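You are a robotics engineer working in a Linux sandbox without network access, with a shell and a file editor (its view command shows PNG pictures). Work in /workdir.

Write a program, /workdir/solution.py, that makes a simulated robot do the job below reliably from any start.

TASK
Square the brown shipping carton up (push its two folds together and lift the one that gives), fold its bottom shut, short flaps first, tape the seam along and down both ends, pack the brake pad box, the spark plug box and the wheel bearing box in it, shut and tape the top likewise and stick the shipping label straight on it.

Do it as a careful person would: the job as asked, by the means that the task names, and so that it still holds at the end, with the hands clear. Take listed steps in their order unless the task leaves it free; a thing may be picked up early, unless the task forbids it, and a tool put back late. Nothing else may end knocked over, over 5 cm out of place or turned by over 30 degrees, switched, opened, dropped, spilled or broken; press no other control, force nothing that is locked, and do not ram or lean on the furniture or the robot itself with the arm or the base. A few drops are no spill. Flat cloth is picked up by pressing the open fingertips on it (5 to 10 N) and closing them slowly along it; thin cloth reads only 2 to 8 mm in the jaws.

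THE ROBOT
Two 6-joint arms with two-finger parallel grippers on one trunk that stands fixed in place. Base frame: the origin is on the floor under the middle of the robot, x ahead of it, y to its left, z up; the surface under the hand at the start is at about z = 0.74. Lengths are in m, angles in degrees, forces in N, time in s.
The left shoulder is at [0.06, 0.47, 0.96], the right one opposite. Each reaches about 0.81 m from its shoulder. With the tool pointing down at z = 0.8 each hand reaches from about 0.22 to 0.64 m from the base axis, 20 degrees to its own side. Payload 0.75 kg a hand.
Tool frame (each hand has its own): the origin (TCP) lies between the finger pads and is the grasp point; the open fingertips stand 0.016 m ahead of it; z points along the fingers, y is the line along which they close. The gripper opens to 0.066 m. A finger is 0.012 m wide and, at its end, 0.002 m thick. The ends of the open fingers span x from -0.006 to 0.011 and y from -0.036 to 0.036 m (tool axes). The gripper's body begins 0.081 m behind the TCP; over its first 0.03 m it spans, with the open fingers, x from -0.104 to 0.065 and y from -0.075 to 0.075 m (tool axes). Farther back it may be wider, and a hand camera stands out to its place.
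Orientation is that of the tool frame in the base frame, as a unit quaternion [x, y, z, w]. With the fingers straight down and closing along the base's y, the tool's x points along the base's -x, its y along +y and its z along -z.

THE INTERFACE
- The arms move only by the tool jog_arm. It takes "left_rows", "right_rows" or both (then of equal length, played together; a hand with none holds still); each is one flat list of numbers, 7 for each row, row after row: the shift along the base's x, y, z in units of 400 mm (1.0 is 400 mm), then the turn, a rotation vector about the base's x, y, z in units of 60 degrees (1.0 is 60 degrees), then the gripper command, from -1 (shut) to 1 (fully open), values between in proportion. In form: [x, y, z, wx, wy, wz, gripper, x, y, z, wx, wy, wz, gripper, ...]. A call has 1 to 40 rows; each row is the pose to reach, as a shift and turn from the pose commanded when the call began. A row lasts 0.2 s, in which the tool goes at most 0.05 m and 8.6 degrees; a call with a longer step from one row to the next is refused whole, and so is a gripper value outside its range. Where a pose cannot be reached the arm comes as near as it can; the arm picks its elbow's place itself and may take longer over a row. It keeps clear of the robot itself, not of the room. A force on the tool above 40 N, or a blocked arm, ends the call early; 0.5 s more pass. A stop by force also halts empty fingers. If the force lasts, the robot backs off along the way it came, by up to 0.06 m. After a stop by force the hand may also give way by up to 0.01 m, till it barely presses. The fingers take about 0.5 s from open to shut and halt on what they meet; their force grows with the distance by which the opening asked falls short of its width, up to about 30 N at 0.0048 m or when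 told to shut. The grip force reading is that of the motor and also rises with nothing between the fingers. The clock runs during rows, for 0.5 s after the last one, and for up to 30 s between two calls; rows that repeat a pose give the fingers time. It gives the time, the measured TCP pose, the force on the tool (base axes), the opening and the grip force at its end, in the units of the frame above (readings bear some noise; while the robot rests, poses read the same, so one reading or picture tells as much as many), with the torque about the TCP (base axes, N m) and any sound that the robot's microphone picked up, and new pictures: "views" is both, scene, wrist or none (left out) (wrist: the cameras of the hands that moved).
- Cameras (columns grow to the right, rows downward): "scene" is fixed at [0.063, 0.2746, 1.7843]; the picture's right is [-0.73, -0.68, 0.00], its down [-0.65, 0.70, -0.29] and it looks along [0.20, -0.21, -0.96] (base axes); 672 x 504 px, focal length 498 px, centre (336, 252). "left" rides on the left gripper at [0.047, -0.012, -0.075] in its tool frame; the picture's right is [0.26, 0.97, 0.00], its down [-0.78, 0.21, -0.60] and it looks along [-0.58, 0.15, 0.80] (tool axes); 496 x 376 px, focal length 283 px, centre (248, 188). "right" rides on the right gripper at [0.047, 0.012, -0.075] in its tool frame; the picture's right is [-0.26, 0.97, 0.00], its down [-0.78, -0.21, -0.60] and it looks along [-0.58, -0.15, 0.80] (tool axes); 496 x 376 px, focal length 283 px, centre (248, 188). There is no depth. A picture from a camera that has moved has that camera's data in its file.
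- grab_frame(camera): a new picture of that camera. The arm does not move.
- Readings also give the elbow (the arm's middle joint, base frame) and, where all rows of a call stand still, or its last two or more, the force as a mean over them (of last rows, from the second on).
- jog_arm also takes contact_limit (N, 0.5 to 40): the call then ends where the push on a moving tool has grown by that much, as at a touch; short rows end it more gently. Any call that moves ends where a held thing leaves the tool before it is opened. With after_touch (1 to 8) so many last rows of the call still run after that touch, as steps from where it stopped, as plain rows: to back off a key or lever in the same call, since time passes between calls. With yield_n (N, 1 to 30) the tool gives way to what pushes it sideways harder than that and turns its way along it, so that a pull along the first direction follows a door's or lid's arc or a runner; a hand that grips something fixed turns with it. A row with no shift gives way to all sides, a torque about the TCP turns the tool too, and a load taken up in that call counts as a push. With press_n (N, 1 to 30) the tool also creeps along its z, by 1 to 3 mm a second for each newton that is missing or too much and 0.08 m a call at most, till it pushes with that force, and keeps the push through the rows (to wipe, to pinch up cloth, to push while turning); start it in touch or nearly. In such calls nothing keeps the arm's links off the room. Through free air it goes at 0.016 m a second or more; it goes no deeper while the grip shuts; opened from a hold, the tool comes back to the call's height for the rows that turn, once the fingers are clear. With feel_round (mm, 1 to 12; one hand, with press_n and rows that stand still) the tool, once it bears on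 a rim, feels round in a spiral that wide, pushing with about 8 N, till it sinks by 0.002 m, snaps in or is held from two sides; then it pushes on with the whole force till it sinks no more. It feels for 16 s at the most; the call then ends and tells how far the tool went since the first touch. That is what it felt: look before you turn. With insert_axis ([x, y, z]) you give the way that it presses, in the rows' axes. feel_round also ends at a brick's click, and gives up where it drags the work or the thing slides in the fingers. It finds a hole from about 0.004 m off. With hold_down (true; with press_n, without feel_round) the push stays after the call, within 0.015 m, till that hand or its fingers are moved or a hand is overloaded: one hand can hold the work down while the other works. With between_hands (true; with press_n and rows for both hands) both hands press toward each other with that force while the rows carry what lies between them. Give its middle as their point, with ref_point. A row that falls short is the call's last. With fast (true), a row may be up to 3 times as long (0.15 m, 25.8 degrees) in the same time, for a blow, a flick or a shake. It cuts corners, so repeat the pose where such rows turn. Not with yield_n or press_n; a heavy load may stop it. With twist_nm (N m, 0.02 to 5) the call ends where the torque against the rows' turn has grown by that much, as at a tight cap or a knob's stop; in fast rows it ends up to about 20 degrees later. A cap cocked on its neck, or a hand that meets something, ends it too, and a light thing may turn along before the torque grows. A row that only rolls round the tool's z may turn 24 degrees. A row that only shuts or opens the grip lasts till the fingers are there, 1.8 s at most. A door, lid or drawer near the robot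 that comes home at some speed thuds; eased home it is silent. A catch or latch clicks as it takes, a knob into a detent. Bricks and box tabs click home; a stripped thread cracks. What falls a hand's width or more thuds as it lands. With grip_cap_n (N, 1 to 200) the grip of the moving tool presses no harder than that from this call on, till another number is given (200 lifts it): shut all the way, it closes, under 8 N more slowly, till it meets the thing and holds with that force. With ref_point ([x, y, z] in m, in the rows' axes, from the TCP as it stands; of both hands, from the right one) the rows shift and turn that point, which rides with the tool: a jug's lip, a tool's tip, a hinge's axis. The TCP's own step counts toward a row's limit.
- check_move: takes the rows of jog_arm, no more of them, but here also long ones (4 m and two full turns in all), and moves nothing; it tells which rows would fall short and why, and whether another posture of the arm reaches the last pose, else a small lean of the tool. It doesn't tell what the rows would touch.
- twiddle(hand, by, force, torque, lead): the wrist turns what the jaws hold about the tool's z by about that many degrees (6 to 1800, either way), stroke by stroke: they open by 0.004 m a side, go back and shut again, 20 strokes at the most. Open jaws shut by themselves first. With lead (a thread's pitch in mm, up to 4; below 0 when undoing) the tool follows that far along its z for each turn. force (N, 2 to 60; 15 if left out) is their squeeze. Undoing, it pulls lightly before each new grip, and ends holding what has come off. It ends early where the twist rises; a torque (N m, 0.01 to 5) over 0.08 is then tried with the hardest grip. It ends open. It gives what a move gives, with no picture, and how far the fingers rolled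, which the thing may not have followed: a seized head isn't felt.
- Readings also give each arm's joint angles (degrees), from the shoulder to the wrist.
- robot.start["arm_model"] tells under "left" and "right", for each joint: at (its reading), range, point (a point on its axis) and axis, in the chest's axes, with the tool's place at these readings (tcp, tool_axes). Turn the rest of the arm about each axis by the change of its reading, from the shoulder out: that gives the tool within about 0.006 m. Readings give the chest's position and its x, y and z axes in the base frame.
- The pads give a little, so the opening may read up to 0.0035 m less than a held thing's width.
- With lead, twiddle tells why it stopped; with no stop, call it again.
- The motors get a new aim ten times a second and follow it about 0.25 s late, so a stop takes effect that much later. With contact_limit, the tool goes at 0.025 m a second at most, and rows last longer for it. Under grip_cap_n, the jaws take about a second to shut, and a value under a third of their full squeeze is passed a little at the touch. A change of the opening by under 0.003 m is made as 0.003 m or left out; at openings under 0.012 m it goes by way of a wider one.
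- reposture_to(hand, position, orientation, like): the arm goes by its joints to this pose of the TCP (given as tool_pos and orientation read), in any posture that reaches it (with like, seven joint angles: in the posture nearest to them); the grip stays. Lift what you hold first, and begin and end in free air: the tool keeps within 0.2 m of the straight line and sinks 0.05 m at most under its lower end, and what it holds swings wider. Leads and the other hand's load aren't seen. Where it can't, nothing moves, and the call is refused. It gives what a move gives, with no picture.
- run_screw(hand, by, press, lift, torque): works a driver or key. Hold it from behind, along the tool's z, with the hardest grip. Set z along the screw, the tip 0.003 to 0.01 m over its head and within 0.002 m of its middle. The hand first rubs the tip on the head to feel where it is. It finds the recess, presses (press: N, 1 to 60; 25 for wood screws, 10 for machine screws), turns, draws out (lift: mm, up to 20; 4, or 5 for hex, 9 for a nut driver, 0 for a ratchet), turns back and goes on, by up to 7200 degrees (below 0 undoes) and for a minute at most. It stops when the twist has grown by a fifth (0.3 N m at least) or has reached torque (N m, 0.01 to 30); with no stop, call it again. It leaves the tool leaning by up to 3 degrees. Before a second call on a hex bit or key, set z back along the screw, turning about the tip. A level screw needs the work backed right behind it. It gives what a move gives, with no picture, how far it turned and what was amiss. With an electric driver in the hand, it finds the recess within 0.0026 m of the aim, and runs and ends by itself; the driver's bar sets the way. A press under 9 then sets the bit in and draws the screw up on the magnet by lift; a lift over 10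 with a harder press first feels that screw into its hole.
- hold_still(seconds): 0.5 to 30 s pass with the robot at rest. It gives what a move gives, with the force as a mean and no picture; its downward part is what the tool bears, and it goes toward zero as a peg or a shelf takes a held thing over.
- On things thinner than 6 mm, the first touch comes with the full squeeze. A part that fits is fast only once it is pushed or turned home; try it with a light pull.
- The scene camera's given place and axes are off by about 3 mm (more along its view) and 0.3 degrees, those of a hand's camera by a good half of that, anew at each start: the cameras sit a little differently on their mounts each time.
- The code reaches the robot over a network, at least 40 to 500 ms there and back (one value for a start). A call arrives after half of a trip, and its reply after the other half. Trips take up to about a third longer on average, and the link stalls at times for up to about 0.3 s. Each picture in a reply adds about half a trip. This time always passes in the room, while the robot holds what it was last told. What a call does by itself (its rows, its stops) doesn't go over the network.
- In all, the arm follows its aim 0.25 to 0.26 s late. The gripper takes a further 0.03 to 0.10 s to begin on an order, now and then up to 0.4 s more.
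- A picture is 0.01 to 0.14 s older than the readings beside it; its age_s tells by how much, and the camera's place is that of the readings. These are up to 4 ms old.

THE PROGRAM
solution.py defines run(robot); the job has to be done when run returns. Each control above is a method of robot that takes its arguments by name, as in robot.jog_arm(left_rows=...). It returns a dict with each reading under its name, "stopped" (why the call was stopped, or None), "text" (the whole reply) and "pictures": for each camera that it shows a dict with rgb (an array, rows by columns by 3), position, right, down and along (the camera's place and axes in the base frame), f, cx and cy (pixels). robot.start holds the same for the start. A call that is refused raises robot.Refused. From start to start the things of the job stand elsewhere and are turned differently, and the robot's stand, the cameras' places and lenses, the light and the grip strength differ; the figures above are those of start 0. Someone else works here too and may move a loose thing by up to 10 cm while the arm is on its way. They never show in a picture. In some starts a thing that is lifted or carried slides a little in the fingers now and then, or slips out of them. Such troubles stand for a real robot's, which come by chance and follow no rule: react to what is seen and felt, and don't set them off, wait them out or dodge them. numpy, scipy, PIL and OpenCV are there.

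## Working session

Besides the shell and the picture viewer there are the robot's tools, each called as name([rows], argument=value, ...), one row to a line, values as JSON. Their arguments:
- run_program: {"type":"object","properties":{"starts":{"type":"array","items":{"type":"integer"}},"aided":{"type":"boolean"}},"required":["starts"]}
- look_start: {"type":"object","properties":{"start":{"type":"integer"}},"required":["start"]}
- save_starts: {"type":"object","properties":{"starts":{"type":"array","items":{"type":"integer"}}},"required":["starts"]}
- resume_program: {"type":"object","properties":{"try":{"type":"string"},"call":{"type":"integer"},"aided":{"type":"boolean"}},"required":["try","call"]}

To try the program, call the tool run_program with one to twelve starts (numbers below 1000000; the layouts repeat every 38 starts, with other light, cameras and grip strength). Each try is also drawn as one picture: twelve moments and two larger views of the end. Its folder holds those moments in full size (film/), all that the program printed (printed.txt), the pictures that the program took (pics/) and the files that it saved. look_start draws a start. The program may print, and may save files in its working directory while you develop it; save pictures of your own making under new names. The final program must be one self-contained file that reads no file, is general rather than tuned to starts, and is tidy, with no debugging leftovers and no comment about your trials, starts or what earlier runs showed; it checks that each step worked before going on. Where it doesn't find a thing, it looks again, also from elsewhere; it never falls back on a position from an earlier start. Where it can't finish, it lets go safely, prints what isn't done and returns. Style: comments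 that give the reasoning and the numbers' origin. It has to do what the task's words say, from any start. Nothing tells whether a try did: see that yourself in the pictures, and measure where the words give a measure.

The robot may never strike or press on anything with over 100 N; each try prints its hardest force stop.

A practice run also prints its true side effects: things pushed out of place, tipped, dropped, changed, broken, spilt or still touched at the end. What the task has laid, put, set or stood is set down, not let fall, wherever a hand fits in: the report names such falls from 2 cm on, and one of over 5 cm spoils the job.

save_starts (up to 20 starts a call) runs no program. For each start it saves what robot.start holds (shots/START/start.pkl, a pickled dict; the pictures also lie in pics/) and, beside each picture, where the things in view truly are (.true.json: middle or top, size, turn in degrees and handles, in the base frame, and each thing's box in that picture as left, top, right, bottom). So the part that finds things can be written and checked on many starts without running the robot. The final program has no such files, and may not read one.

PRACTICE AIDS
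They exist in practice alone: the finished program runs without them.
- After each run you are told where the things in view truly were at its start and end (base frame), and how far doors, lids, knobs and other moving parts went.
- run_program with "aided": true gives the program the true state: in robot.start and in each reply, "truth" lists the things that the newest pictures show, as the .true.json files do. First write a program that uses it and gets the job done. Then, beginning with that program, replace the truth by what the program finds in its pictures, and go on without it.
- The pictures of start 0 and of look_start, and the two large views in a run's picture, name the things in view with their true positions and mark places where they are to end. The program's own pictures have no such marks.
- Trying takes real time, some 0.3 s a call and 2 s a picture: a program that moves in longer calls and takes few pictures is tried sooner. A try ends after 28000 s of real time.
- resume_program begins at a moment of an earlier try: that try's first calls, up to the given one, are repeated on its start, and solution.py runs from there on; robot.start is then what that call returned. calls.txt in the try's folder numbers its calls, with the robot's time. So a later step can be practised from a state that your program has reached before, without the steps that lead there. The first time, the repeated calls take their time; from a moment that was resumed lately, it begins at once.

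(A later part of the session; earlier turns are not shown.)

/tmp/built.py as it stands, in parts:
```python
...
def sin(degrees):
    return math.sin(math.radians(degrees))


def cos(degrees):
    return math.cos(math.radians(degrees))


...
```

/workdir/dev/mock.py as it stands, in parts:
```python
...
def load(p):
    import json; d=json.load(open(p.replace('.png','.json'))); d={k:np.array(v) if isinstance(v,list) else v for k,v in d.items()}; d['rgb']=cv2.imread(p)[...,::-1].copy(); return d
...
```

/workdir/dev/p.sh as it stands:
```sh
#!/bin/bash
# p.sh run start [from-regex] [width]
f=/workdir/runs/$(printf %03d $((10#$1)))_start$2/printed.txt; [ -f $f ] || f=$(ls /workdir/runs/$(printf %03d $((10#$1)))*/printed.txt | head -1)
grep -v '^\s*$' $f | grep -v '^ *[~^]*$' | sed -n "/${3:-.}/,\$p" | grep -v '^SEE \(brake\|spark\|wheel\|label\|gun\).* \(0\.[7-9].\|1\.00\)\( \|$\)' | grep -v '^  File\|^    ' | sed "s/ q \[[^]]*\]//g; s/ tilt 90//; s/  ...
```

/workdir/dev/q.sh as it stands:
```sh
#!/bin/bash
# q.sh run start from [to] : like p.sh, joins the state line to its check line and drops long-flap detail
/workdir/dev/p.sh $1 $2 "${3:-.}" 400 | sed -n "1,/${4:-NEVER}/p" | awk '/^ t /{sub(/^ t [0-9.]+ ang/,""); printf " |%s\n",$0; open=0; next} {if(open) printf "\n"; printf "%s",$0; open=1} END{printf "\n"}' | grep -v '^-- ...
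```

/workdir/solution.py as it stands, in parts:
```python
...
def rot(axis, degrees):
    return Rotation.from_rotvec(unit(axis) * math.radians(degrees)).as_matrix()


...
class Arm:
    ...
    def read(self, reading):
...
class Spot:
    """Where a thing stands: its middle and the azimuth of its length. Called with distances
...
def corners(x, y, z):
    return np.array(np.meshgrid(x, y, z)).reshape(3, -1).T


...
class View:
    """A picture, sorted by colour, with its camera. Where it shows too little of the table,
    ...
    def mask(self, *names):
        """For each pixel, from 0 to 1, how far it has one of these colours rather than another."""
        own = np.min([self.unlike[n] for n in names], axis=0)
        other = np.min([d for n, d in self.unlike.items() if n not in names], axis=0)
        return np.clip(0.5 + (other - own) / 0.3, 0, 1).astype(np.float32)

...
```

```bash
cd /workdir && cat src/p3_eyes.py
```

```text
# ------------------------------------------------------------------ seeing

# Colours as the logarithms of red over green, blue over green and green, less those of the green
# table. That takes out the light and each camera's cast. Read off pictures of the things.
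TONES = {'table': [(0, 0, 0), (0, 0, -0.8)], 'card': [(0.43, -0.08, -0.15), (0.42, -0.06, -0.8)], 'tape': [(0.63, -0.36, -0.3)],
         'red': [(1.15, 0.14, -0.8), (0.7, 0.2, -0.2)], 'yellow': [(0.36, -0.95, 0.3), (0.28, -0.5, 0.2)],
         'blue': [(-0.3, 0.8, -0.5), (0.0, 0.55, -0.1)], 'white': [(0.21, 0.24, 0.5)], 'dark': [(0.2, 0.28, -0.8)]}
BOX_COLOURS = {'brake pad box': 'red', 'spark plug box': 'yellow', 'wheel bearing box': 'blue'}


class View:
    """A picture, sorted by colour, with its camera. Where it shows too little of the table,
    some points on the card have to be given."""

    def __init__(self, picture, card=None):
        self.eye = np.array(picture['position'], float)
        self.axes = np.array([picture[k] for k in ('right', 'down', 'along')], float)
        self.focal, self.middle = picture['f'], np.array([picture['cx'], picture['cy']]) - 0.5
        logs = np.log(cv2.GaussianBlur(np.asarray(picture['rgb'], np.float32), (0, 0), 0.7) + 4)
        tone = np.dstack([logs[..., 0] - logs[..., 1], logs[..., 2] - logs[..., 1], logs[..., 1]])
        if card is None:
            sample = tone[::4, ::4].reshape(-1, 3)
            sample = sample[sample[:, 2] > 3.6]
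            green = sample[:, 0] + 0.5 * sample[:, 1] + 0.5 * np.abs(sample[:, 1] - sample[:, 0] + 0.16)
            table = np.median(sample[green < np.percentile(green, 12)], axis=0)
            for _ in range(2):
                table = np.median(sample[np.linalg.norm(sample[:, :2] - table[:2], axis=1) < 0.12], axis=0)
        else:
            table = np.median([self.sample(tone[..., k], card) for k in range(3)], axis=1) - TONES['card'][0]
        self.tone = tone - table
        self.rgb = np.asarray(picture['rgb'])  # DEBUG
        self.unlike = {name: np.min([np.linalg.norm((self.tone - t) * [1, 1, 0.25], axis=2) for t in tones], axis=0)
                       for name, tones in TONES.items()}

    def mask(self, *names):
        """For each pixel, from 0 to 1, how far it has one of these colours rather than another."""
        own = np.min([self.unlike[n] for n in names], axis=0)
        other = np.min([d for n, d in self.unlike.items() if n not in names], axis=0)
        return np.clip(0.5 + (other - own) / 0.3, 0, 1).astype(np.float32)

    def pixels(self, points):
        seen = (points - self.eye) @ self.axes.T
        return self.middle + self.focal * seen[..., :2] / np.maximum(seen[..., 2:], 0.01)

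    def sample(self, mask, points):
        return lookup(mask, self.pixels(points))

    def plan(self, mask, spot, along, across, height):
        """The mask as seen from straight above, on a grid of distances from a spot."""
        return self.sample(mask, spot(0, 0, height) + np.multiply.outer(along, spot.u)[:, None] + np.multiply.outer(across, spot.v))

    def search(self, parts, turns):
        """The spot at which a thing matches best, and how well, from 0 to 1. Each part is a mask,
        the height at which it lies, and a function that tells whether a place is on it or in the
        margin round it (1 and -1)."""
        step, origin = 0.005, Spot((0, 0), 0)
        xs, ys = np.arange(0.1, 0.85, step), np.arange(-0.7, 0.7, step)
        plans = [self.plan(mask, origin, xs, ys, height) for mask, height, _ in parts]
        x, y = np.mgrid[-56:57, -56:57] * step
        best = -np.inf, None
        for yaw in turns:
            score = 0
            for plan, (_, _, shape) in zip(plans, parts):
                kernel = shape(x * cos(yaw) + y * sin(yaw), y * cos(yaw) - x * sin(yaw))
                kernel = (kernel > 0) / np.sum(kernel > 0) - (kernel < 0) / max(np.sum(kernel < 0), 1)
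                score = score + cv2.filter2D(plan, -1, kernel, borderType=cv2.BORDER_CONSTANT) / len(parts)
            i, j = np.unravel_index(score.argmax(), score.shape)
            best = max(best, (score[i, j], Spot((xs[i], ys[j]), yaw)), key=lambda b: b[0])
        return best[::-1]

    def outline(self, bodies, hidden=np.zeros(3)):
        """Points on the outline of convex bodies, each given by its corners: the two corners
        that a point lies between, how far along, and the outward normal in the picture.
        The side that faces in the direction hidden is left out."""
        cover, rows, first = np.zeros(self.tone.shape[:2], np.float32), [], 0
        for body in bodies:
            seen = self.pixels(body)
            hull = cv2.convexHull(seen.astype(np.float32), returnPoints=False)[:, 0]
            cv2.fillConvexPoly(cover, np.int32(np.clip(seen[hull], -2000, 2000) * 16), 1, shift=4)
            for a, b in zip(hull, np.roll(hull, 1)):
                run = seen[b] - seen[a]
                count = min(int(np.linalg.norm(run) / 2.5), 40)
                for share in (np.arange(count) + 0.5) / max(count, 1):
                    normal = unit([run[1], -run[0]])
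                    normal *= np.sign(normal @ (seen[a] - seen.mean(axis=0)))
                    rows.append((first + a, first + b, share, *normal, *(seen[a] + share * run + 2 * normal)))
            first += len(body)
        rows = np.array(rows).reshape(-1, 7)
        rows = rows[(lookup(1 - cover, rows[:, 5:]) > 0.5) & (rows[:, 3:5] @ self.axes[:2] @ hidden < 0.3)]
        return rows[:, 0].astype(int), rows[:, 1].astype(int), rows[:, 2:3], rows[:, 3:5]

    def fit(self, mask, bodies, guess, spread, reach, **options):
        """Shift the figures of bodies(*figures) till the outline lies on the mask's edges. Spread is
        how far each figure may be off; reach, in m, how far edges are sought at first. Gives the
        figures and the share of the outline that was found where it should be."""
        figures, guess, spread = np.array(guess, float), np.array(guess, float), np.array(spread, float)
        scale = self.focal / np.linalg.norm(np.vstack(bodies(*figures)).mean(axis=0) - self.eye)
        for window in np.geomspace(max(reach * scale, 3), 2.5, 6):
            a, b, share, normals = self.outline(bodies(*figures), **options)
            if len(a) < 10:
                return figures, 0.0

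            def places(figures):
                points = np.vstack(bodies(*figures))
                return self.pixels(points[a] + share * (points[b] - points[a]))

            offsets, now = np.arange(-window - 2, window + 2.1, 0.25), places(figures)
            profile = lookup(mask, now[:, None] + offsets[:, None] * normals[:, None])
            step = ndimage.correlate1d(profile, np.r_[np.linspace(0, 1, 8), 0, np.linspace(-1, 0, 8)] / 4, axis=1)[:, 8:-8]
            found = offsets[8:-8][(step - 0.25 * np.abs(offsets[8:-8]) / window).argmax(axis=1)]
            good = step.max(axis=1) > 0.4
            edges = now + found[:, None] * normals

            def misses(figures):
                return np.r_[((places(figures) - edges) * normals).sum(axis=1)[good], (figures - guess) / spread]

            figures = optimize.least_squares(misses, figures, x_scale=spread, loss='cauchy', f_scale=window / 3, max_nfev=8).x
        return figures, np.sum(np.abs(misses(figures)[:-len(figures)]) < 1.5) / len(a)

    def best_line(self, image, ends, reach):
        """The line along which an image is greatest, up to reach pixels beside that between two
        points: a pixel on it, its normal, and the image's mean there."""
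        start, end = self.pixels(ends)
        normal, offsets = unit((end - start)[::-1] * [1, -1]), np.arange(-reach, reach + 1.0)[:, None]
        starts, stops = start + offsets * normal, end + offsets * normal
        score = np.mean([lookup(image, starts[:, None] * (1 - f) + stops * f) for f in np.linspace(0, 1, 50)], axis=0)
        i, j = np.unravel_index(score.argmax(), score.shape)
        return starts[i], unit((stops[j] - starts[i])[::-1] * [1, -1]), score[i, j]

    def settle_on_seam(self, carton, top):
        """Correct the pose of a camera that looks along the shut flaps, from the dark line of their
        seam and their far edge. Tells whether both were seen."""
        seam = np.array([carton(-0.05, 0, top), carton(0.05, 0, top)])
        edge = np.array([carton(HALF_LONG + 0.002, across, top) for across in (-0.045, 0.045)])
        card, away = self.mask('card', 'tape'), unit(np.diff(self.pixels(edge[0] + np.outer([0, 0.01], Z)), axis=0)[0])
        light = self.tone[..., 2].astype(np.float32)
        groove = np.minimum(cv2.morphologyEx(light, cv2.MORPH_BLACKHAT, np.ones((13, 13))), 0.6) * cv2.blur(card, (21, 21))
        rim = -np.tensordot(away[::-1], np.gradient(cv2.GaussianBlur(card, (0, 0), 1.5)), 1)
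        lines = [self.best_line(cv2.GaussianBlur(groove, (0, 0), 1), seam, 80), self.best_line(rim, edge, 50)]
        eye, axes, spread = self.eye, self.axes, np.array([0.008, 0.008, 0.003, 4, 4, 4])

        def misses(figures):
            self.eye, self.axes = eye + figures[:3], turned(axes.T, figures[3:]).T
            return np.hstack([(self.pixels(ends) - pixel) @ normal for ends, (pixel, normal, _) in zip((seam, edge), lines)] + [figures / spread])

        figures = optimize.least_squares(misses, np.zeros(6), x_scale=spread).x
        print('seam', np.round(figures[:3] * 1000), np.round(figures[3:], 1), np.round([l[2] for l in lines], 2))  # DEBUG
        return np.linalg.norm(misses(figures)) < 5 and lines[0][2] > 0.12 and lines[1][2] > 0.08

    def fit_pose(self, colours, bodies, point, spread, **options):
        """How far these bodies have to shift, and to turn about a point, to match the picture."""
        def moved(*figures):
            return [point + figures[:3] + (body - point) @ turned(np.eye(3), figures[3:]).T for body in bodies]

        mask, best = self.mask(*colours), (None, -1)
        for first in [np.zeros(3)] + [0.022 * heading(a) for a in range(0, 360, 60)]:
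            best = max(best, self.fit(mask, moved, np.r_[first, 0, 0, 0], spread, 0.02, **options), key=lambda fit: fit[1])
            if best[1] > 0.78:
                break
        figures, share = best
        print('close', np.round(figures[:3] * 1000), np.round(figures[3:], 1), round(share, 2))  # DEBUG
        keep(self, moved(*figures))  # DEBUG
        return figures[:3], figures[3:], share * (np.linalg.norm(figures[:3]) < 0.05)


def lookup(image, pixels):
    return ndimage.map_coordinates(image, np.moveaxis(pixels[..., ::-1], -1, 0), order=1)


def oblong(length, width, margin, along=0.0, across=0.0):
    def shape(x, y):
        beyond = np.maximum(np.abs(x - along) - length / 2, np.abs(y - across) - width / 2)
        return 2 * (beyond < 0) - 1 * (beyond < margin)
    return shape


def ring(inner, outer):
    def shape(x, y):
        radius = np.hypot(x - GUN_HUB[0], y - GUN_HUB[1])
        return 1 * ((radius >= inner) & (radius < outer))
    return shape


def cuboid(spot, length, width, foot, top):
    return spot.centre + corners([-length / 2, length / 2], [-width / 2, width / 2], [foot, top]) @ rot(Z, spot.yaw).T


def lying_bodies(x, y, yaw, corner):
    """The carton on its side. The spot is the middle of the wall that lies on the table."""
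    spot, rise = Spot((x, y), yaw), 2 * HALF_WIDE * (cos(corner) * X + sin(corner) * Z)
    base = corners([-HALF_LONG, HALF_LONG], [-FLAT_DEPTH, FLAT_DEPTH], [TABLE + BOARD])
    base[:, 0] += np.sign(base[:, 0]) * max(BOARD * sin(corner), 0.001)
    return [spot.centre + np.vstack([base - BOARD * sin(corner) * Z, base + rise + BOARD * sin(corner) * Z]) @ rot(Z, yaw).T]


def carton_bodies(spot, corner, hinge, short, long):
    """The four walls down to the table, and the upper flaps at their angles from upright."""
    side, end = spot.u, heading(spot.yaw + corner)
    bodies = []
    for out, half, run, length, angle, top in ((side, HALF_LONG, end, HALF_WIDE, short, hinge - BOARD),
                                               (end, HALF_WIDE, side, HALF_LONG, long, hinge)):
        for sign in (-1, 1):
            crease = spot(0, 0, top) + sign * (half + BOARD) * out + np.outer([-1, 1], (length + 0.002) * run)
            bodies += [np.vstack([crease, crease + (TABLE - top) * Z]),
                       np.vstack([crease, crease + FLAP * (cos(angle) * Z - sin(angle) * sign * out)])]
    return bodies + [np.vstack(bodies[::2])] * (hinge == UPRIGHT)       # with its bottom shut, the table doesn't show inside


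def gun_bodies(x, y, yaw, rise=0.0):
    """The red parts of the gun: its handle and the hub of its roll."""
    spot = Spot((x, y), yaw)
    hub = np.array([spot(GUN_HUB[0] + HUB_RADIUS * cos(a), GUN_HUB[1] + HUB_RADIUS * sin(a), 0.796) for a in range(0, 360, 20)])
    return [cuboid(spot.moved(-0.089, -0.017), 0.128, 0.022, GUN_MIDDLE - 0.014, GUN_MIDDLE + 0.014) + rise * Z, hub + rise * Z]


def tape_bodies():
    """The roll, the tape that runs from it, and the roller, in the gun's frame from the roller."""
    def drum(centre, radius):
        return np.array([np.r_[centre[:2], z] + radius * heading(a) for a in range(0, 360, 15) for z in (-TAPE_WIDTH / 2, TAPE_WIDTH / 2)])

    roller = drum(GUN_ROLLER, ROLLER_RADIUS)
    return [body - GUN_ROLLER for body in (drum(GUN_HUB, ROLL_RADIUS), np.vstack([roller, drum(GUN_HUB + 0.05 * heading(45)[:2], 0.005)]))]


def find_lying(view):
    """The carton on its side, the angle between its walls, and how much of its outline fits."""
    card, best = view.mask('card'), (None, None, -1)
    for corner in (2, 30, 60, 90, 115):
        rise, run = 2 * HALF_WIDE * sin(corner), 2 * HALF_WIDE * cos(corner)
        shape = oblong(2 * HALF_LONG + abs(run), 2 * FLAT_DEPTH, 0.025, run / 2)
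        spot, _ = view.search([(card, TABLE + BOARD + rise / 2, shape)], range(-132, -47, 6))
        (x, y, yaw, found), share = view.fit(card, lying_bodies, (*spot.centre[:2], spot.yaw, corner), (0.03, 0.03, 10, 1 + corner / 4), 0.03)
        best = max(best, (Spot((x, y), yaw), max(found, 2), share), key=lambda b: b[2])
        if share > 0.82:
            break
    keep(view, lying_bodies(*best[0].centre[:2], best[0].yaw, best[1]))  # DEBUG
    return best


def find_standing(view, near, hinge, flaps):
    """The standing carton, the angle between its walls, and how much of its outline fits."""
    card, best = view.mask('card', 'tape'), (None, None, -1)

    def bodies(x, y, yaw, corner, long):
        return carton_bodies(Spot((x, y), yaw), corner, hinge, flaps[0], long)

    for along, across, turn in [(0, 0, 0), (0, 0, -20), (0, 0, 20), (0.05, 0, 0), (-0.05, 0, 0), (0, 0.05, 0), (0, -0.05, 0), (0, 0, -45), (0, 0, 45), (0, 0, 90)]:
        start = near.moved(along, across, turn)
        (x, y, yaw, corner, _), share = view.fit(card, bodies, (*start.centre[:2], start.yaw, 90, flaps[1]), (0.04, 0.04, 15, 12, 3), 0.04)
        best = max(best, (Spot((x, y), yaw), corner, share), key=lambda b: b[2])
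        if best[2] > 0.8:
            break
    view.fitted = carton_bodies(best[0], best[1], hinge, *flaps)  # DEBUG
    return best


def find_on_end(view, near):
    """The carton standing on an end wall, with its open top facing away from the robot."""
    def bodies(x, y, yaw, shear, flaps):
        spot = Spot((x, y), yaw)
        body = cuboid(spot.moved(flaps / 2), WALL + FLAP + BOARD + flaps, 2 * (HALF_WIDE + BOARD), TABLE, TABLE + 2 * (HALF_LONG + BOARD))
        return [body + shear * np.outer(body[:, 2] - TABLE - HALF_LONG, spot.v)]

    starts = [near.moved(along, 0, 12) for along in (0.03, -0.02, 0.08)]
    figures, share = max((view.fit(view.mask('card', 'tape'), bodies, (*start.centre[:2], start.yaw, 0, 0), (0.04, 0.04, 15, 0.05, 0.004), 0.04)
                          for start in starts), key=lambda fit: fit[1])
    keep(view, bodies(*figures)); print('on end', np.round(figures, 3), share)  # DEBUG
    return Spot(figures[:2], figures[2]), share


def taped(view, start, end, across):
    """The share of a narrow band between two points that shows the colour of tape."""
    band = np.linspace(start, end, 50)[:, None] + np.outer(np.linspace(-0.008, 0.008, 5), across)
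    print('strip', np.mean(view.sample(view.mask('tape'), band) > 0.5))  # DEBUG
    return np.mean(view.sample(view.mask('tape'), band) > 0.5)


def find_gun(view):
    red = view.mask('red')
    spot, match = view.search([(red, GUN_MIDDLE + 0.01, oblong(0.128, 0.026, 0.015, -0.089, -0.017)), (red, 0.796, ring(0, 0.035)),
                               (view.mask('tape'), 0.796, ring(0.041, 0.055))], range(-180, 180, 8))
    (x, y, yaw), share = view.fit(red, gun_bodies, (*spot.centre[:2], spot.yaw), (0.02, 0.02, 10), 0.012)
    return Spot((x, y), yaw), share * (match > 0.4)


def find_box(view, name):
    length, width, height = BOXES[name]
    own, printed = view.mask(BOX_COLOURS[name]), view.mask(BOX_COLOURS[name], 'white')
    spot, match = view.search([(own, TABLE + height, oblong(length, width, 0)), (printed, TABLE + height, oblong(length, width, 0.015)),
                               (view.mask('table'), TABLE + height, lambda x, y: 1 * (oblong(length, width, 0.02)(x, y) < 0))],
                              range(-90, 90, 10))
    (x, y, yaw), share = view.fit(printed, lambda x, y, yaw: [cuboid(Spot((x, y), yaw), length, width, TABLE, TABLE + height)],
                                  (*spot.centre[:2], spot.yaw), (0.02, 0.02, 15), 0.012)
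    return Spot((x, y), yaw), share * (match > 0.4)


def find_label(view):
    """Its yaw points from the end that stands out over the feeder to the other."""
    top, white = TABLE + FEEDER[2], view.mask('white')
    spot, match = view.search([(white, top, oblong(*LABEL, 0.02)), (view.mask('dark', 'white'), top, oblong(*FEEDER[:2], 0.03, FEEDER_BEHIND))],
                              range(-180, 180, 8))
    (x, y, yaw), share = view.fit(white, lambda x, y, yaw: [cuboid(Spot((x, y), yaw), *LABEL, top, top)],
                                  (*spot.centre[:2], spot.yaw), (0.02, 0.02, 10), 0.012)
    return Spot((x, y), yaw), share * (match > 0.4)


def find_thing(view, name):
    return find_gun(view) if name == 'gun' else find_label(view) if name == 'label' else find_box(view, name)


def find_table_edge(view):
    """The table's front edge runs along y."""
    xs = np.arange(0.1, 0.45, 0.002)
    green = view.plan(view.mask('table'), Spot((0, 0), 0), xs, np.arange(-0.55, 0.55, 0.005), TABLE).mean(axis=1)
    return xs[3 + (green[6:] - green[:-6]).argmax()]
```

```bash
cd /workdir && W=150 dev/q.sh 094 7 | cut -c1-150; cat /tmp/main.py
```

```text
===== tape the top 949.7
SEE carton (.3523,.0032,-23.5) .87 corner 91.1
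close [1. 16. -7.] [.5 1.3 2.8] .69
CLIP 2 r [128 6 44] [98 5 74]
CLIP 2 r [85 5 88] [101 4 72]
-- sight | rol 126 2 42 | F 3 6 -4 | TRUE 133 -19 50 psi 1 hv -18 t90 box 9 4 w21.8 o 0 0 0
seam [-0. -0. -0.] [.4 -.4 2.9] [.49 .12]
close [-1. -21. 13.] [1.7 1.4 1.1] .8
-- sight | rol 117 22 21 | F 5 10 -3 | TRUE 124 1 28 psi 0 hv 10 t88 box 8 2 w21.8 o 0 0 0
seam [0. 0. -0.] [.4 -.4 2.7] [.49 .12]
close [-4. -0. -7.] [-1.1 -3.2 3.8] .75
-- 136 -47 0 -3 | rol 127 24 -62 | F 8 9 -4 | TRUE 141 0 -56 psi 2 hv 12 t88 w21.8 r o 0 0 0
-- 115 28 9 | rol 107 23 14 | F 5 10 -2 | TRUE 115 5 20 psi 9 hv 8 t89 w21.8 r o -1 1 0
-- 85 8 9 -2 9 | rol 76 31 5 | F 3 5 9 | TRUE 81 2 10 psi 9 hv 15 t88 w21.8 rr o 1 0 0
-- 55 8 9 -2 9 | rol 44 29 5 | F 4 6 7 | TRUE 48 0 10 psi 8 hv 14 t87 w21.8 r o 0 1 0
CLIP 4 l [-36 9 40] [0 8 5]
-- 0 8 9 -2 9 | rol -11 30 6 | F 4 6 7 | TRUE -8 -1 10 psi 8 hv 16 t86 w21.8 rr o 0 1 0
-- -50 8 9 -2 9 | rol -62 27 6 | F 2 5 6 | TRUE -61 -3 11 psi 8 hv 15 t86 w21.8 rr o 0 1 0
-- -85 8 9 -2 9 | rol -97 29 6 | F 3 -4 6 | TRUE -97 -4 11 psi 8 hv 17 t85 w21.9 r o 0 0 0
-- -95 7 9 -1 9 | rol -100 29 7 | F 2 -4 6 | TRUE -101 -6 11 psi 8 hv 17 t84 w21.8 o 0 0 0
-- -102 7 9 -1 9 | rol -105 28 7 | F 2 -3 7 | TRUE -106 -8 11 psi 8 hv 17 t84 w21.9 o 0 0 0
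-- -109 7 9 -1 9 | rol -112 29 7 | F 4 -5 5 | TRUE -113 -8 11 psi 8 hv 18 t84 w21.8 o 0 0 0
-- -116 7 9 -1 9 | rol -131 21 -7 | F 0 1 -2 | TRUE -134 -16 -3 psi 7 hv 17 t82 w21.9 o -2 1 0
-- -160 14 63 | rol -165 26 12 | F 9 -10 -4 | TRUE -161 -23 13 psi 62 hv 19 t83 w21.8 o 0 1 0
-- back | rol -161 29 13 | F 8 -11 -4 | TRUE -157 -21 14 psi 63 hv 23 t83 box 9 2 w21.8 o 0 0 0
-- back | rol -164 50 14 | F 3 -3 -4 | TRUE -161 3 15 psi 63 hv 43 t83 box 9 2 w21.8 o 0 0 0
-- -165 -8 63 6 0 0 | rol -140 63 -8 | F -7 8 -4 | TRUE -137 16 -8 psi 63 hv 60 t83 w21.9 o 0 -1 -3
-- -157 -8 63 6 0 0 | rol -139 59 -4 | F 5 -9 -4 | TRUE -138 11 -6 psi 62 hv 59 t83 w21.9 o 0 0 -2
-- -149 -8 63 6 0 0 | rol -137 57 -15 | F -14 13 -6 | TRUE -137 6 -19 psi 62 hv 57 t82 w22.1 o -1 -1 -1
-- -141 -8 63 6 0 0 | rol -128 57 -16 | F -13 13 -7 | TRUE -140 -7 -26 psi 58 hv 61 t83 w23 o -1 -1 -1
-- -139 -17 63 6 0 0 | rol -125 60 -20 | F 0 -4 -3 | TRUE -141 -11 -32 psi 57 hv 62 t84 w23 o 0 0 -2
-- -137 -26 63 6 0 0 | rol -124 60 -27 | F 0 -7 -2 | TRUE -140 -10 -38 psi 57 hv 65 t84 w23.1 o 0 -1 -1
-- -155 -35 63 0 0 0 | rol -158 58 -33 | F 9 -11 -2 | TRUE -173 -14 -44 psi 57 hv 58 t84 w23.1 o 1 0 0
-- -165 -8 63 6 0 0 | rol -137 86 -11 | F 3 -3 -2 | TRUE -149 15 -23 psi 58 hv 79 t85 w23.1 o -1 -1 -2
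-- -164 -17 63 6 0 0 | rol -131 88 -20 | F 5 -8 -2 | TRUE -143 17 -32 psi 58 hv 82 t85 w23.1 o -1 -1 -3
-- -162 -26 63 6 0 0 | rol -132 91 -27 | F -1 2 -2 | TRUE -145 20 -42 psi 57 hv 84 t85 w23.1 o 0 -1 -3
-- -155 -35 63 0 0 0 | rol -160 79 -34 | F -1 4 -3 | TRUE -171 10 -46 psi 56 hv 71 t85 w23 o 0 0 0
-- -165 -8 63 6 0 0 | rol -142 47 2 | F 9 -12 -4 | TRUE -157 -19 -11 psi 57 hv 50 t84 w23 o 0 0 -2
-- -163 -17 63 6 0 0 | rol -135 49 -10 | F 7 -10 -4 | TRUE -150 -17 -21 psi 57 hv 54 t84 w23 o 0 -1 -3
-- -161 -26 63 6 0 0 | rol -133 50 -18 | F 5 -6 -2 | TRUE -148 -14 -31 psi 57 hv 58 t84 w23 o 0 -1 -3
-- -155 -35 63 0 0 0 | rol -159 46 -36 | F -10 13 -7 | TRUE -166 -14 -46 psi 58 hv 41 t84 w22.6 o 0 0 0
-- -136 -26 63 5 | rol -130 53 -18 | F 9 -12 -4 | TRUE -141 -9 -28 psi 58 hv 55 t85 w22.6 o 1 0 -3
-- -136 -26 54 5 | rol -132 54 -23 | F -9 13 -6 | TRUE -144 -11 -32 psi 50 hv 54 t83 w22.6 o 0 -1 -2
-- -136 -26 46 5 | rol -131 54 -24 | F -7 13 -5 | TRUE -146 -10 -31 psi 42 hv 52 t82 w22.6 o 0 -1 -2
-- -136 -26 38 5 | rol -131 53 -25 | F -6 11 -5 | TRUE -143 4 -31 psi 34 hv 46 t83 w22.4 o 0 -1 -3
-- -136 -26 30 5 | rol -132 53 -23 | F -5 10 -5 | TRUE -143 8 -28 psi 27 hv 46 t83 w22.4 o 0 -1 -2
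-- -166 -26 35 | rol -190 53 -15 | F 7 -10 -5 | TRUE -190 21 -20 psi 33 hv 38 t86 w21.9 o 1 0 -1
-- -166 40 35 | rol -193 51 37 | F 2 -5 -8 | TRUE -193 22 33 psi 33 hv 37 t86 w21.9 o 0 0 0
SEE carton (.3559,.0007,-23.7) .87 corner 91.3
strip 1
strip .256
Traceback (most recent call last):
<run_path>.Trouble: the tape does not reach down the near end
@guarded
def run(robot):
    j = Job(robot); resumed(j.rig); j.carton = j.work = Spot((0.35, 0.005), -21); j.hinge = UPRIGHT
    do(j, 12, 14)
```

```bash
cd /workdir && ls runs/094_start7 && tail -75 runs/094_start7/calls.txt | cut -c1-200 | head -50; ls runs/094_start7/pics | tail -50 | tr '\n' ' '
```

```text
calls.txt
data.pkl
film
film.png
fit01.jpg
fit02.jpg
fit03.jpg
fit04.jpg
fit05.jpg
fit06.jpg
pics
printed.txt
solution.py
truths.pkl
452 1100.5 s jog_arm
453 1101.6 s jog_arm
454 1102.0 s grab_frame
455 1102.6 s grab_frame
456 1104.3 s jog_arm
457 1105.4 s jog_arm
458 1105.8 s grab_frame
459 1106.4 s grab_frame
460 1108.3 s jog_arm
461 1109.4 s jog_arm
462 1110.7 s jog_arm
463 1111.2 s grab_frame
464 1112.7 s jog_arm
465 1113.1 s grab_frame
466 1114.6 s jog_arm
467 1115.0 s grab_frame
468 1116.5 s jog_arm
469 1116.9 s grab_frame
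470 1118.4 s jog_arm
471 1118.8 s grab_frame
472 1120.3 s jog_arm
473 1120.7 s grab_frame
474 1123.0 s jog_arm
475 1123.3 s grab_frame
476 1125.3 s jog_arm
477 1126.4 s jog_arm
478 1127.5 s jog_arm
479 1128.7 s jog_arm
480 1130.4 s jog_arm
481 1130.8 s grab_frame
482 1132.3 s jog_arm
483 1132.7 s grab_frame
484 1134.3 s jog_arm
485 1134.8 s grab_frame
486 1136.5 s jog_arm
487 1136.9 s grab_frame
488 1139.0 s jog_arm
489 1140.1 s jog_arm
490 1141.4 s jog_arm
491 1141.8 s grab_frame
492 1143.2 s jog_arm
493 1143.6 s grab_frame
494 1145.2 s jog_arm
495 1145.5 s grab_frame
496 1147.2 s jog_arm
497 1147.6 s grab_frame
498 1149.1 s jog_arm
499 1149.6 s grab_frame
500 1151.7 s jog_arm
501 1152.1 s grab_frame
513_scene.json 513_scene.png 514_left.json 514_left.png 518_scene.json 518_scene.png 520_scene.json 520_scene.png 522_scene.json 522_scene.png 524_scene.json 524_scene.png 526_scene.json 526_scene.png 528_scene.json 528_scene.png 530_scene.json 530_scene.png 536_scene.json 536_scene.png 538_scene.json 538_scene.png 540_scene.json 540_scene.png 542_scene.json 542_scene.png 546_scene.json 546_scene.png 548_scene.json 548_scene.png 550_scene.json 550_scene.png 552_scene.json 552_scene.png 554_scene.json 554_scene.png 556_scene.json 556_scene.png 558_scene.json 558_scene.png 560_scene.json 560_scene.png 562_scene.json 562_scene.png 564_scene.json 564_scene.png 566_scene.json 566_scene.png 582_scene.json 582_scene.png 
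```

```bash
cd /workdir && cd runs/094_start7 && python - <<'E'
import cv2, numpy as np, json
ims=[]
for n in (513,518,520,524,528,530,536,542,552,566,582):
    im=cv2.imread(f'pics/{n}_scene.png'); d=json.load(open(f'pics/{n}_scene.json'))
    P=np.array([0.3523-0.124*np.cos(np.radians(23.5))+0.009,0.0032+0.124*np.sin(np.radians(23.5)),0.84])-np.array(d['position'])
    z=P@np.array(d['along']); x=int(d['cx']+d['f']*(P@np.array(d['right']))/z); y=int(d['cy']+d['f']*(P@np.array(d['down']))/z)
    c=cv2.resize(im[y-45:y+45,x-45:x+45],None,fx=4,fy=4,interpolation=cv2.INTER_CUBIC); cv2.putText(c,str(n),(2,14),0,0.5,(0,255,255)); ims.append(c)
ims.append(ims[0]*0)
cv2.imwrite('/tmp/m.png',np.vstack([np.hstack(ims[i:i+4]) for i in (0,4,8)]))
E
```

```text
(no output)
```

View /tmp/m.png

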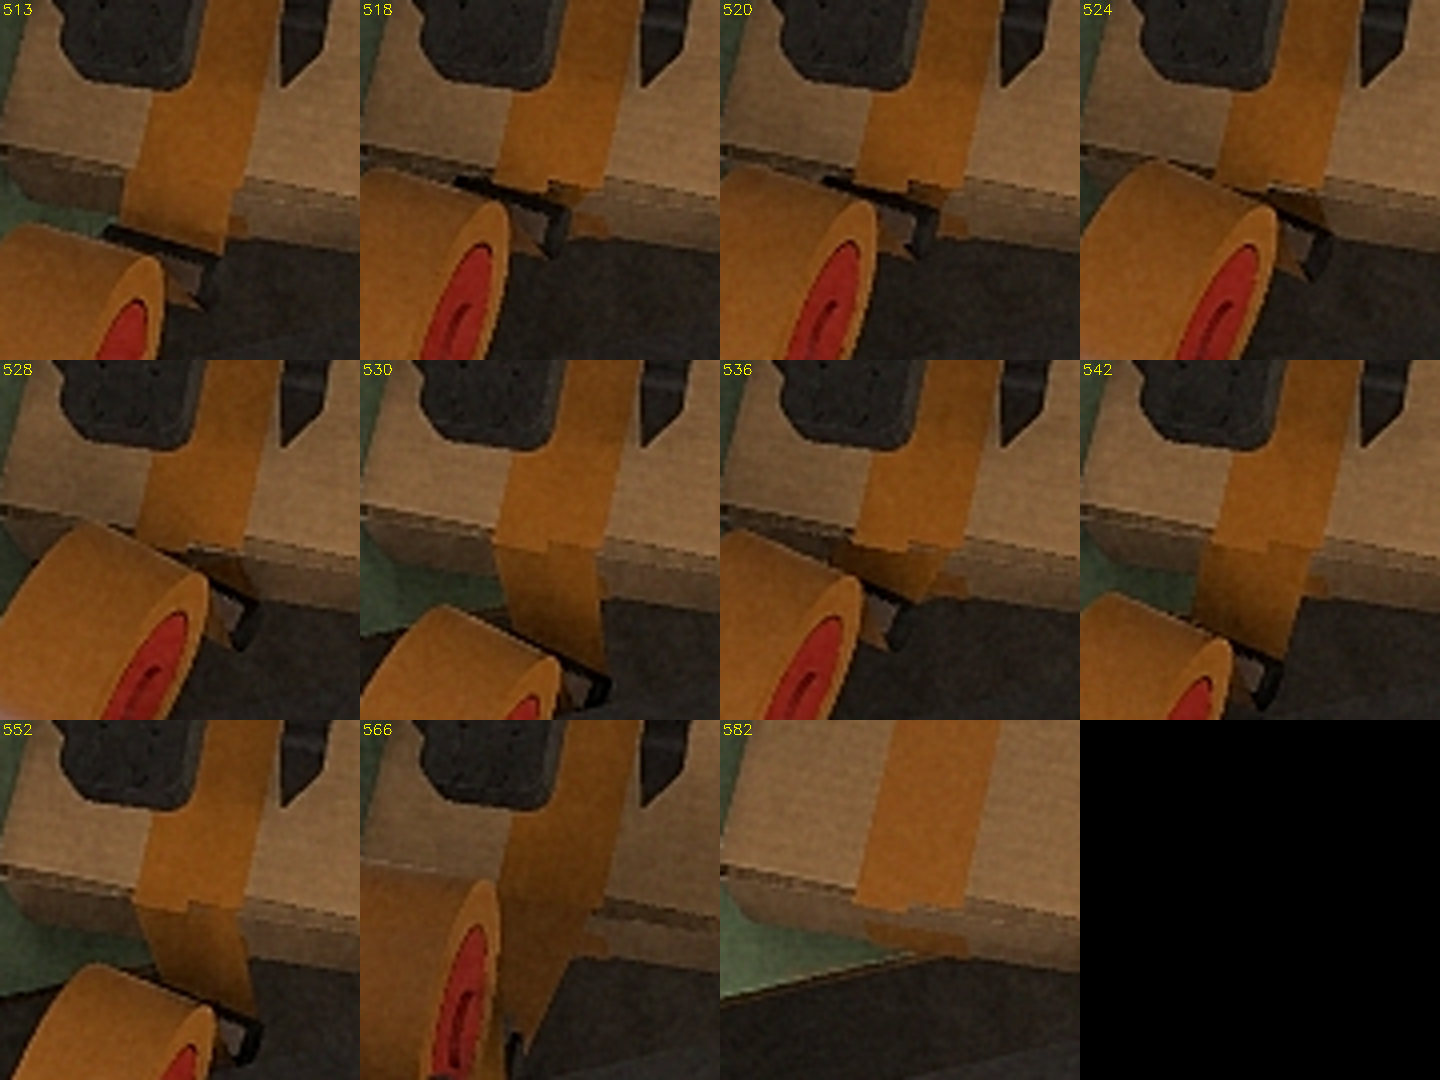

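```bash
cd /workdir && for r in 084_start14 089_start7 092_start7; do echo == $r; grep -E '^-- -1[1-9][0-9] .*TRUE' runs/$r/printed.txt | sed -E 's/\| F [^|]*\|//; s/ o .*//' | cut -c1-110 | head -16; done
```

```text
== 084_start14
-- -116 8 52 -1 5 | rol -127 -2 8  TRUE -112 3 12 psi 51 hv 2 t92  
-- -124 8 52 -1 5 | rol -135 -2 7  TRUE -121 5 11 psi 51 hv 2 t92  
-- -132 8 52 -1 5 | rol -142 -3 8  TRUE -129 4 11 psi 51 hv 1 t92  
-- -140 8 52 -1 5 | rol -151 -2 8  TRUE -136 4 12 psi 52 hv 0 t92  
-- -148 8 52 -1 5 | rol -159 -3 8  TRUE -145 4 11 psi 51 hv 0 t92  
-- -156 8 52 -1 5 | rol -166 -2 8  TRUE -153 4 11 psi 51 hv 1 t92  
-- -164 8 52 -1 5 | rol -174 -2 7  TRUE -160 3 11 psi 51 hv 0 t92  
-- -172 8 52 -1 5 | rol -182 -2 8  TRUE -170 4 11 psi 51 hv 1 t92  
-- -176 -12 55 0 1 | rol -178 -1 -1  TRUE -165 7 3 psi 55 hv 1 t93  
-- -172 -12 56 5 1 | rol -146 2 2  TRUE -132 9 6 psi 57 hv 12 t93  
-- -172 -12 56 7 1 | rol -140 3 2  TRUE -128 8 4 psi 56 hv 7 t92  r
-- -172 -30 56 7 1 | rol -138 11 2  TRUE -128 7 4 psi 56 hv 8 t93  
-- -172 -45 56 7 1 | rol -139 15 -1  TRUE -128 6 4 psi 59 hv 12 t92  
-- -172 -60 56 7 1 | rol -126 4 -45  TRUE -138 -14 -59 psi 48 hv 19 t90  r
-- -172 -70 56 7 1 | rol -124 1 -58  TRUE -138 -14 -70 psi 48 hv 18 t90  
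-- -172 -70 48 7 1 | rol -124 2 -60  TRUE -137 -18 -69 psi 42 hv 18 t88  
== 089_start7
-- -111 7 8 -1 9 8 | rol -109 11 -3  TRUE -134 -11 -3 psi 4 hv 1 t86  w21.9 
-- -158 8 56 | rol -139 25 17  TRUE -145 0 -2 psi 52 hv 5 t87  w21.9 
-- -158 -8 56 | rol -140 26 2  TRUE -146 3 -16 psi 52 hv 5 t88  w21.9 
-- -136 -8 56 3 | rol -115 27 -6  TRUE -136 -11 -36 psi 46 hv 11 t88  w23.1 
-- -136 -8 56 4 | rol -114 26 -5  TRUE -134 -9 -36 psi 46 hv 10 t88  w23.1 
-- -136 -8 56 5 | rol -112 26 -5  TRUE -137 -9 -39 psi 45 hv 10 t89  w23.5 r
-- -136 -18 56 5 | rol -111 27 -10  TRUE -137 -12 -45 psi 44 hv 11 t89  w23.6 r
-- -136 -28 56 5 | rol -109 30 -18  TRUE -137 -11 -53 psi 44 hv 14 t90  w23.8 
-- -136 -38 56 5 | rol -109 32 -28  TRUE -136 -13 -62 psi 44 hv 16 t90  w23.8 
-- -136 -48 56 5 | rol -109 34 -37  TRUE -137 -12 -72 psi 44 hv 16 t90  w23.8 s
-- -136 -58 56 5 | rol -110 39 -42  TRUE -136 -9 -77 psi 44 hv 19 t90  w23.8 
-- -166 -58 35 | rol -138 35 -54  TRUE -173 -8 -74 psi 25 hv 19 t88  w23.3 
-- -166 40 30 | rol -138 34 42  TRUE -176 -5 26 psi 20 hv 17 t88  w23.1 
== 092_start7
-- -111 7 8 -1 9 8 | rol -126 35 11  TRUE -134 -24 -2 psi 6 hv 10 t82  w21.9 
-- -165 8 58 | rol -164 42 31  TRUE -147 -23 23 psi 57 hv 13 t83  w21.9 
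-- -165 -9 58 6 0 0 12 | rol -148 55 4  TRUE -135 -14 -6 psi 57 hv 32 t82  w22.3 
-- -155 -9 58 6 0 0 12 | rol -140 53 -3  TRUE -137 -22 -20 psi 53 hv 32 t82  w23.0 
-- -145 -9 58 6 0 0 12 | rol -127 54 -3  TRUE -142 -41 -27 psi 48 hv 40 t83  w24.3 
-- -135 -9 58 6 0 0 12 | rol -123 54 -3  TRUE -142 -47 -27 psi 47 hv 39 t83  w24.7 
-- -127 -9 58 6 0 0 12 | rol -120 54 -1  TRUE -141 -49 -27 psi 46 hv 38 t84  w25.0 
-- -124 -18 58 6 0 0 14 | rol -120 59 0  TRUE -145 -52 -27 psi 46 hv 41 t84  w25.2 s
-- -166 -18 35 | rol -148 58 -9  TRUE -155 -20 -28 psi 30 hv 31 t81  w23.0 
-- -166 40 30 | rol -148 57 48  TRUE -156 -15 31 psi 25 hv 31 t81  w23.0 
```

```bash
cd /workdir
cat > /tmp/v2.py <<'E'
import sys, pickle; sys.path.insert(0,'/workdir')
exec(open('/workdir/solution.py').read())
D=pickle.load(open('/workdir/runs/094_start7/data.pkl','rb'))
ims=[]
for pic,true,pt,centre,yaw,top in D:
    c=Spot(centre,yaw); F=np.c_[c.u,c.v,Z]
    print((np.array(pic['position'])-c(0,0,top))@F, np.array([pic[k] for k in ('right','down','along')])@F, true)
    v=View(pic, c(-0.06,0,top)+corners(np.arange(-3,4)*0.005,[-0.035,0.035],[0])@rot(Z,yaw).T)
    ims.append(np.hstack([v.rgb[...,::-1], np.uint8(255*np.dstack([v.mask('dark'),v.mask('card'),v.mask('tape')]))]))
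cv2.imwrite('/tmp/m.png',cv2.resize(np.vstack(ims),None,fx=1.5,fy=1.5,interpolation=cv2.INTER_CUBIC))
E
python /tmp/v2.py
```

```text
[0.015  0.0196 0.0621] [[ 0.2292 -0.9732 -0.0185]
 [-0.4627 -0.1256  0.8776]
 [-0.8564 -0.1926 -0.4792]] [-0.1566 -0.0206  0.0136]
[0.015  0.0196 0.0621] [[ 0.2292 -0.9732 -0.0185]
 [-0.4627 -0.1256  0.8776]
 [-0.8564 -0.1925 -0.4792]] [-0.1612  0.0031  0.0147]
```

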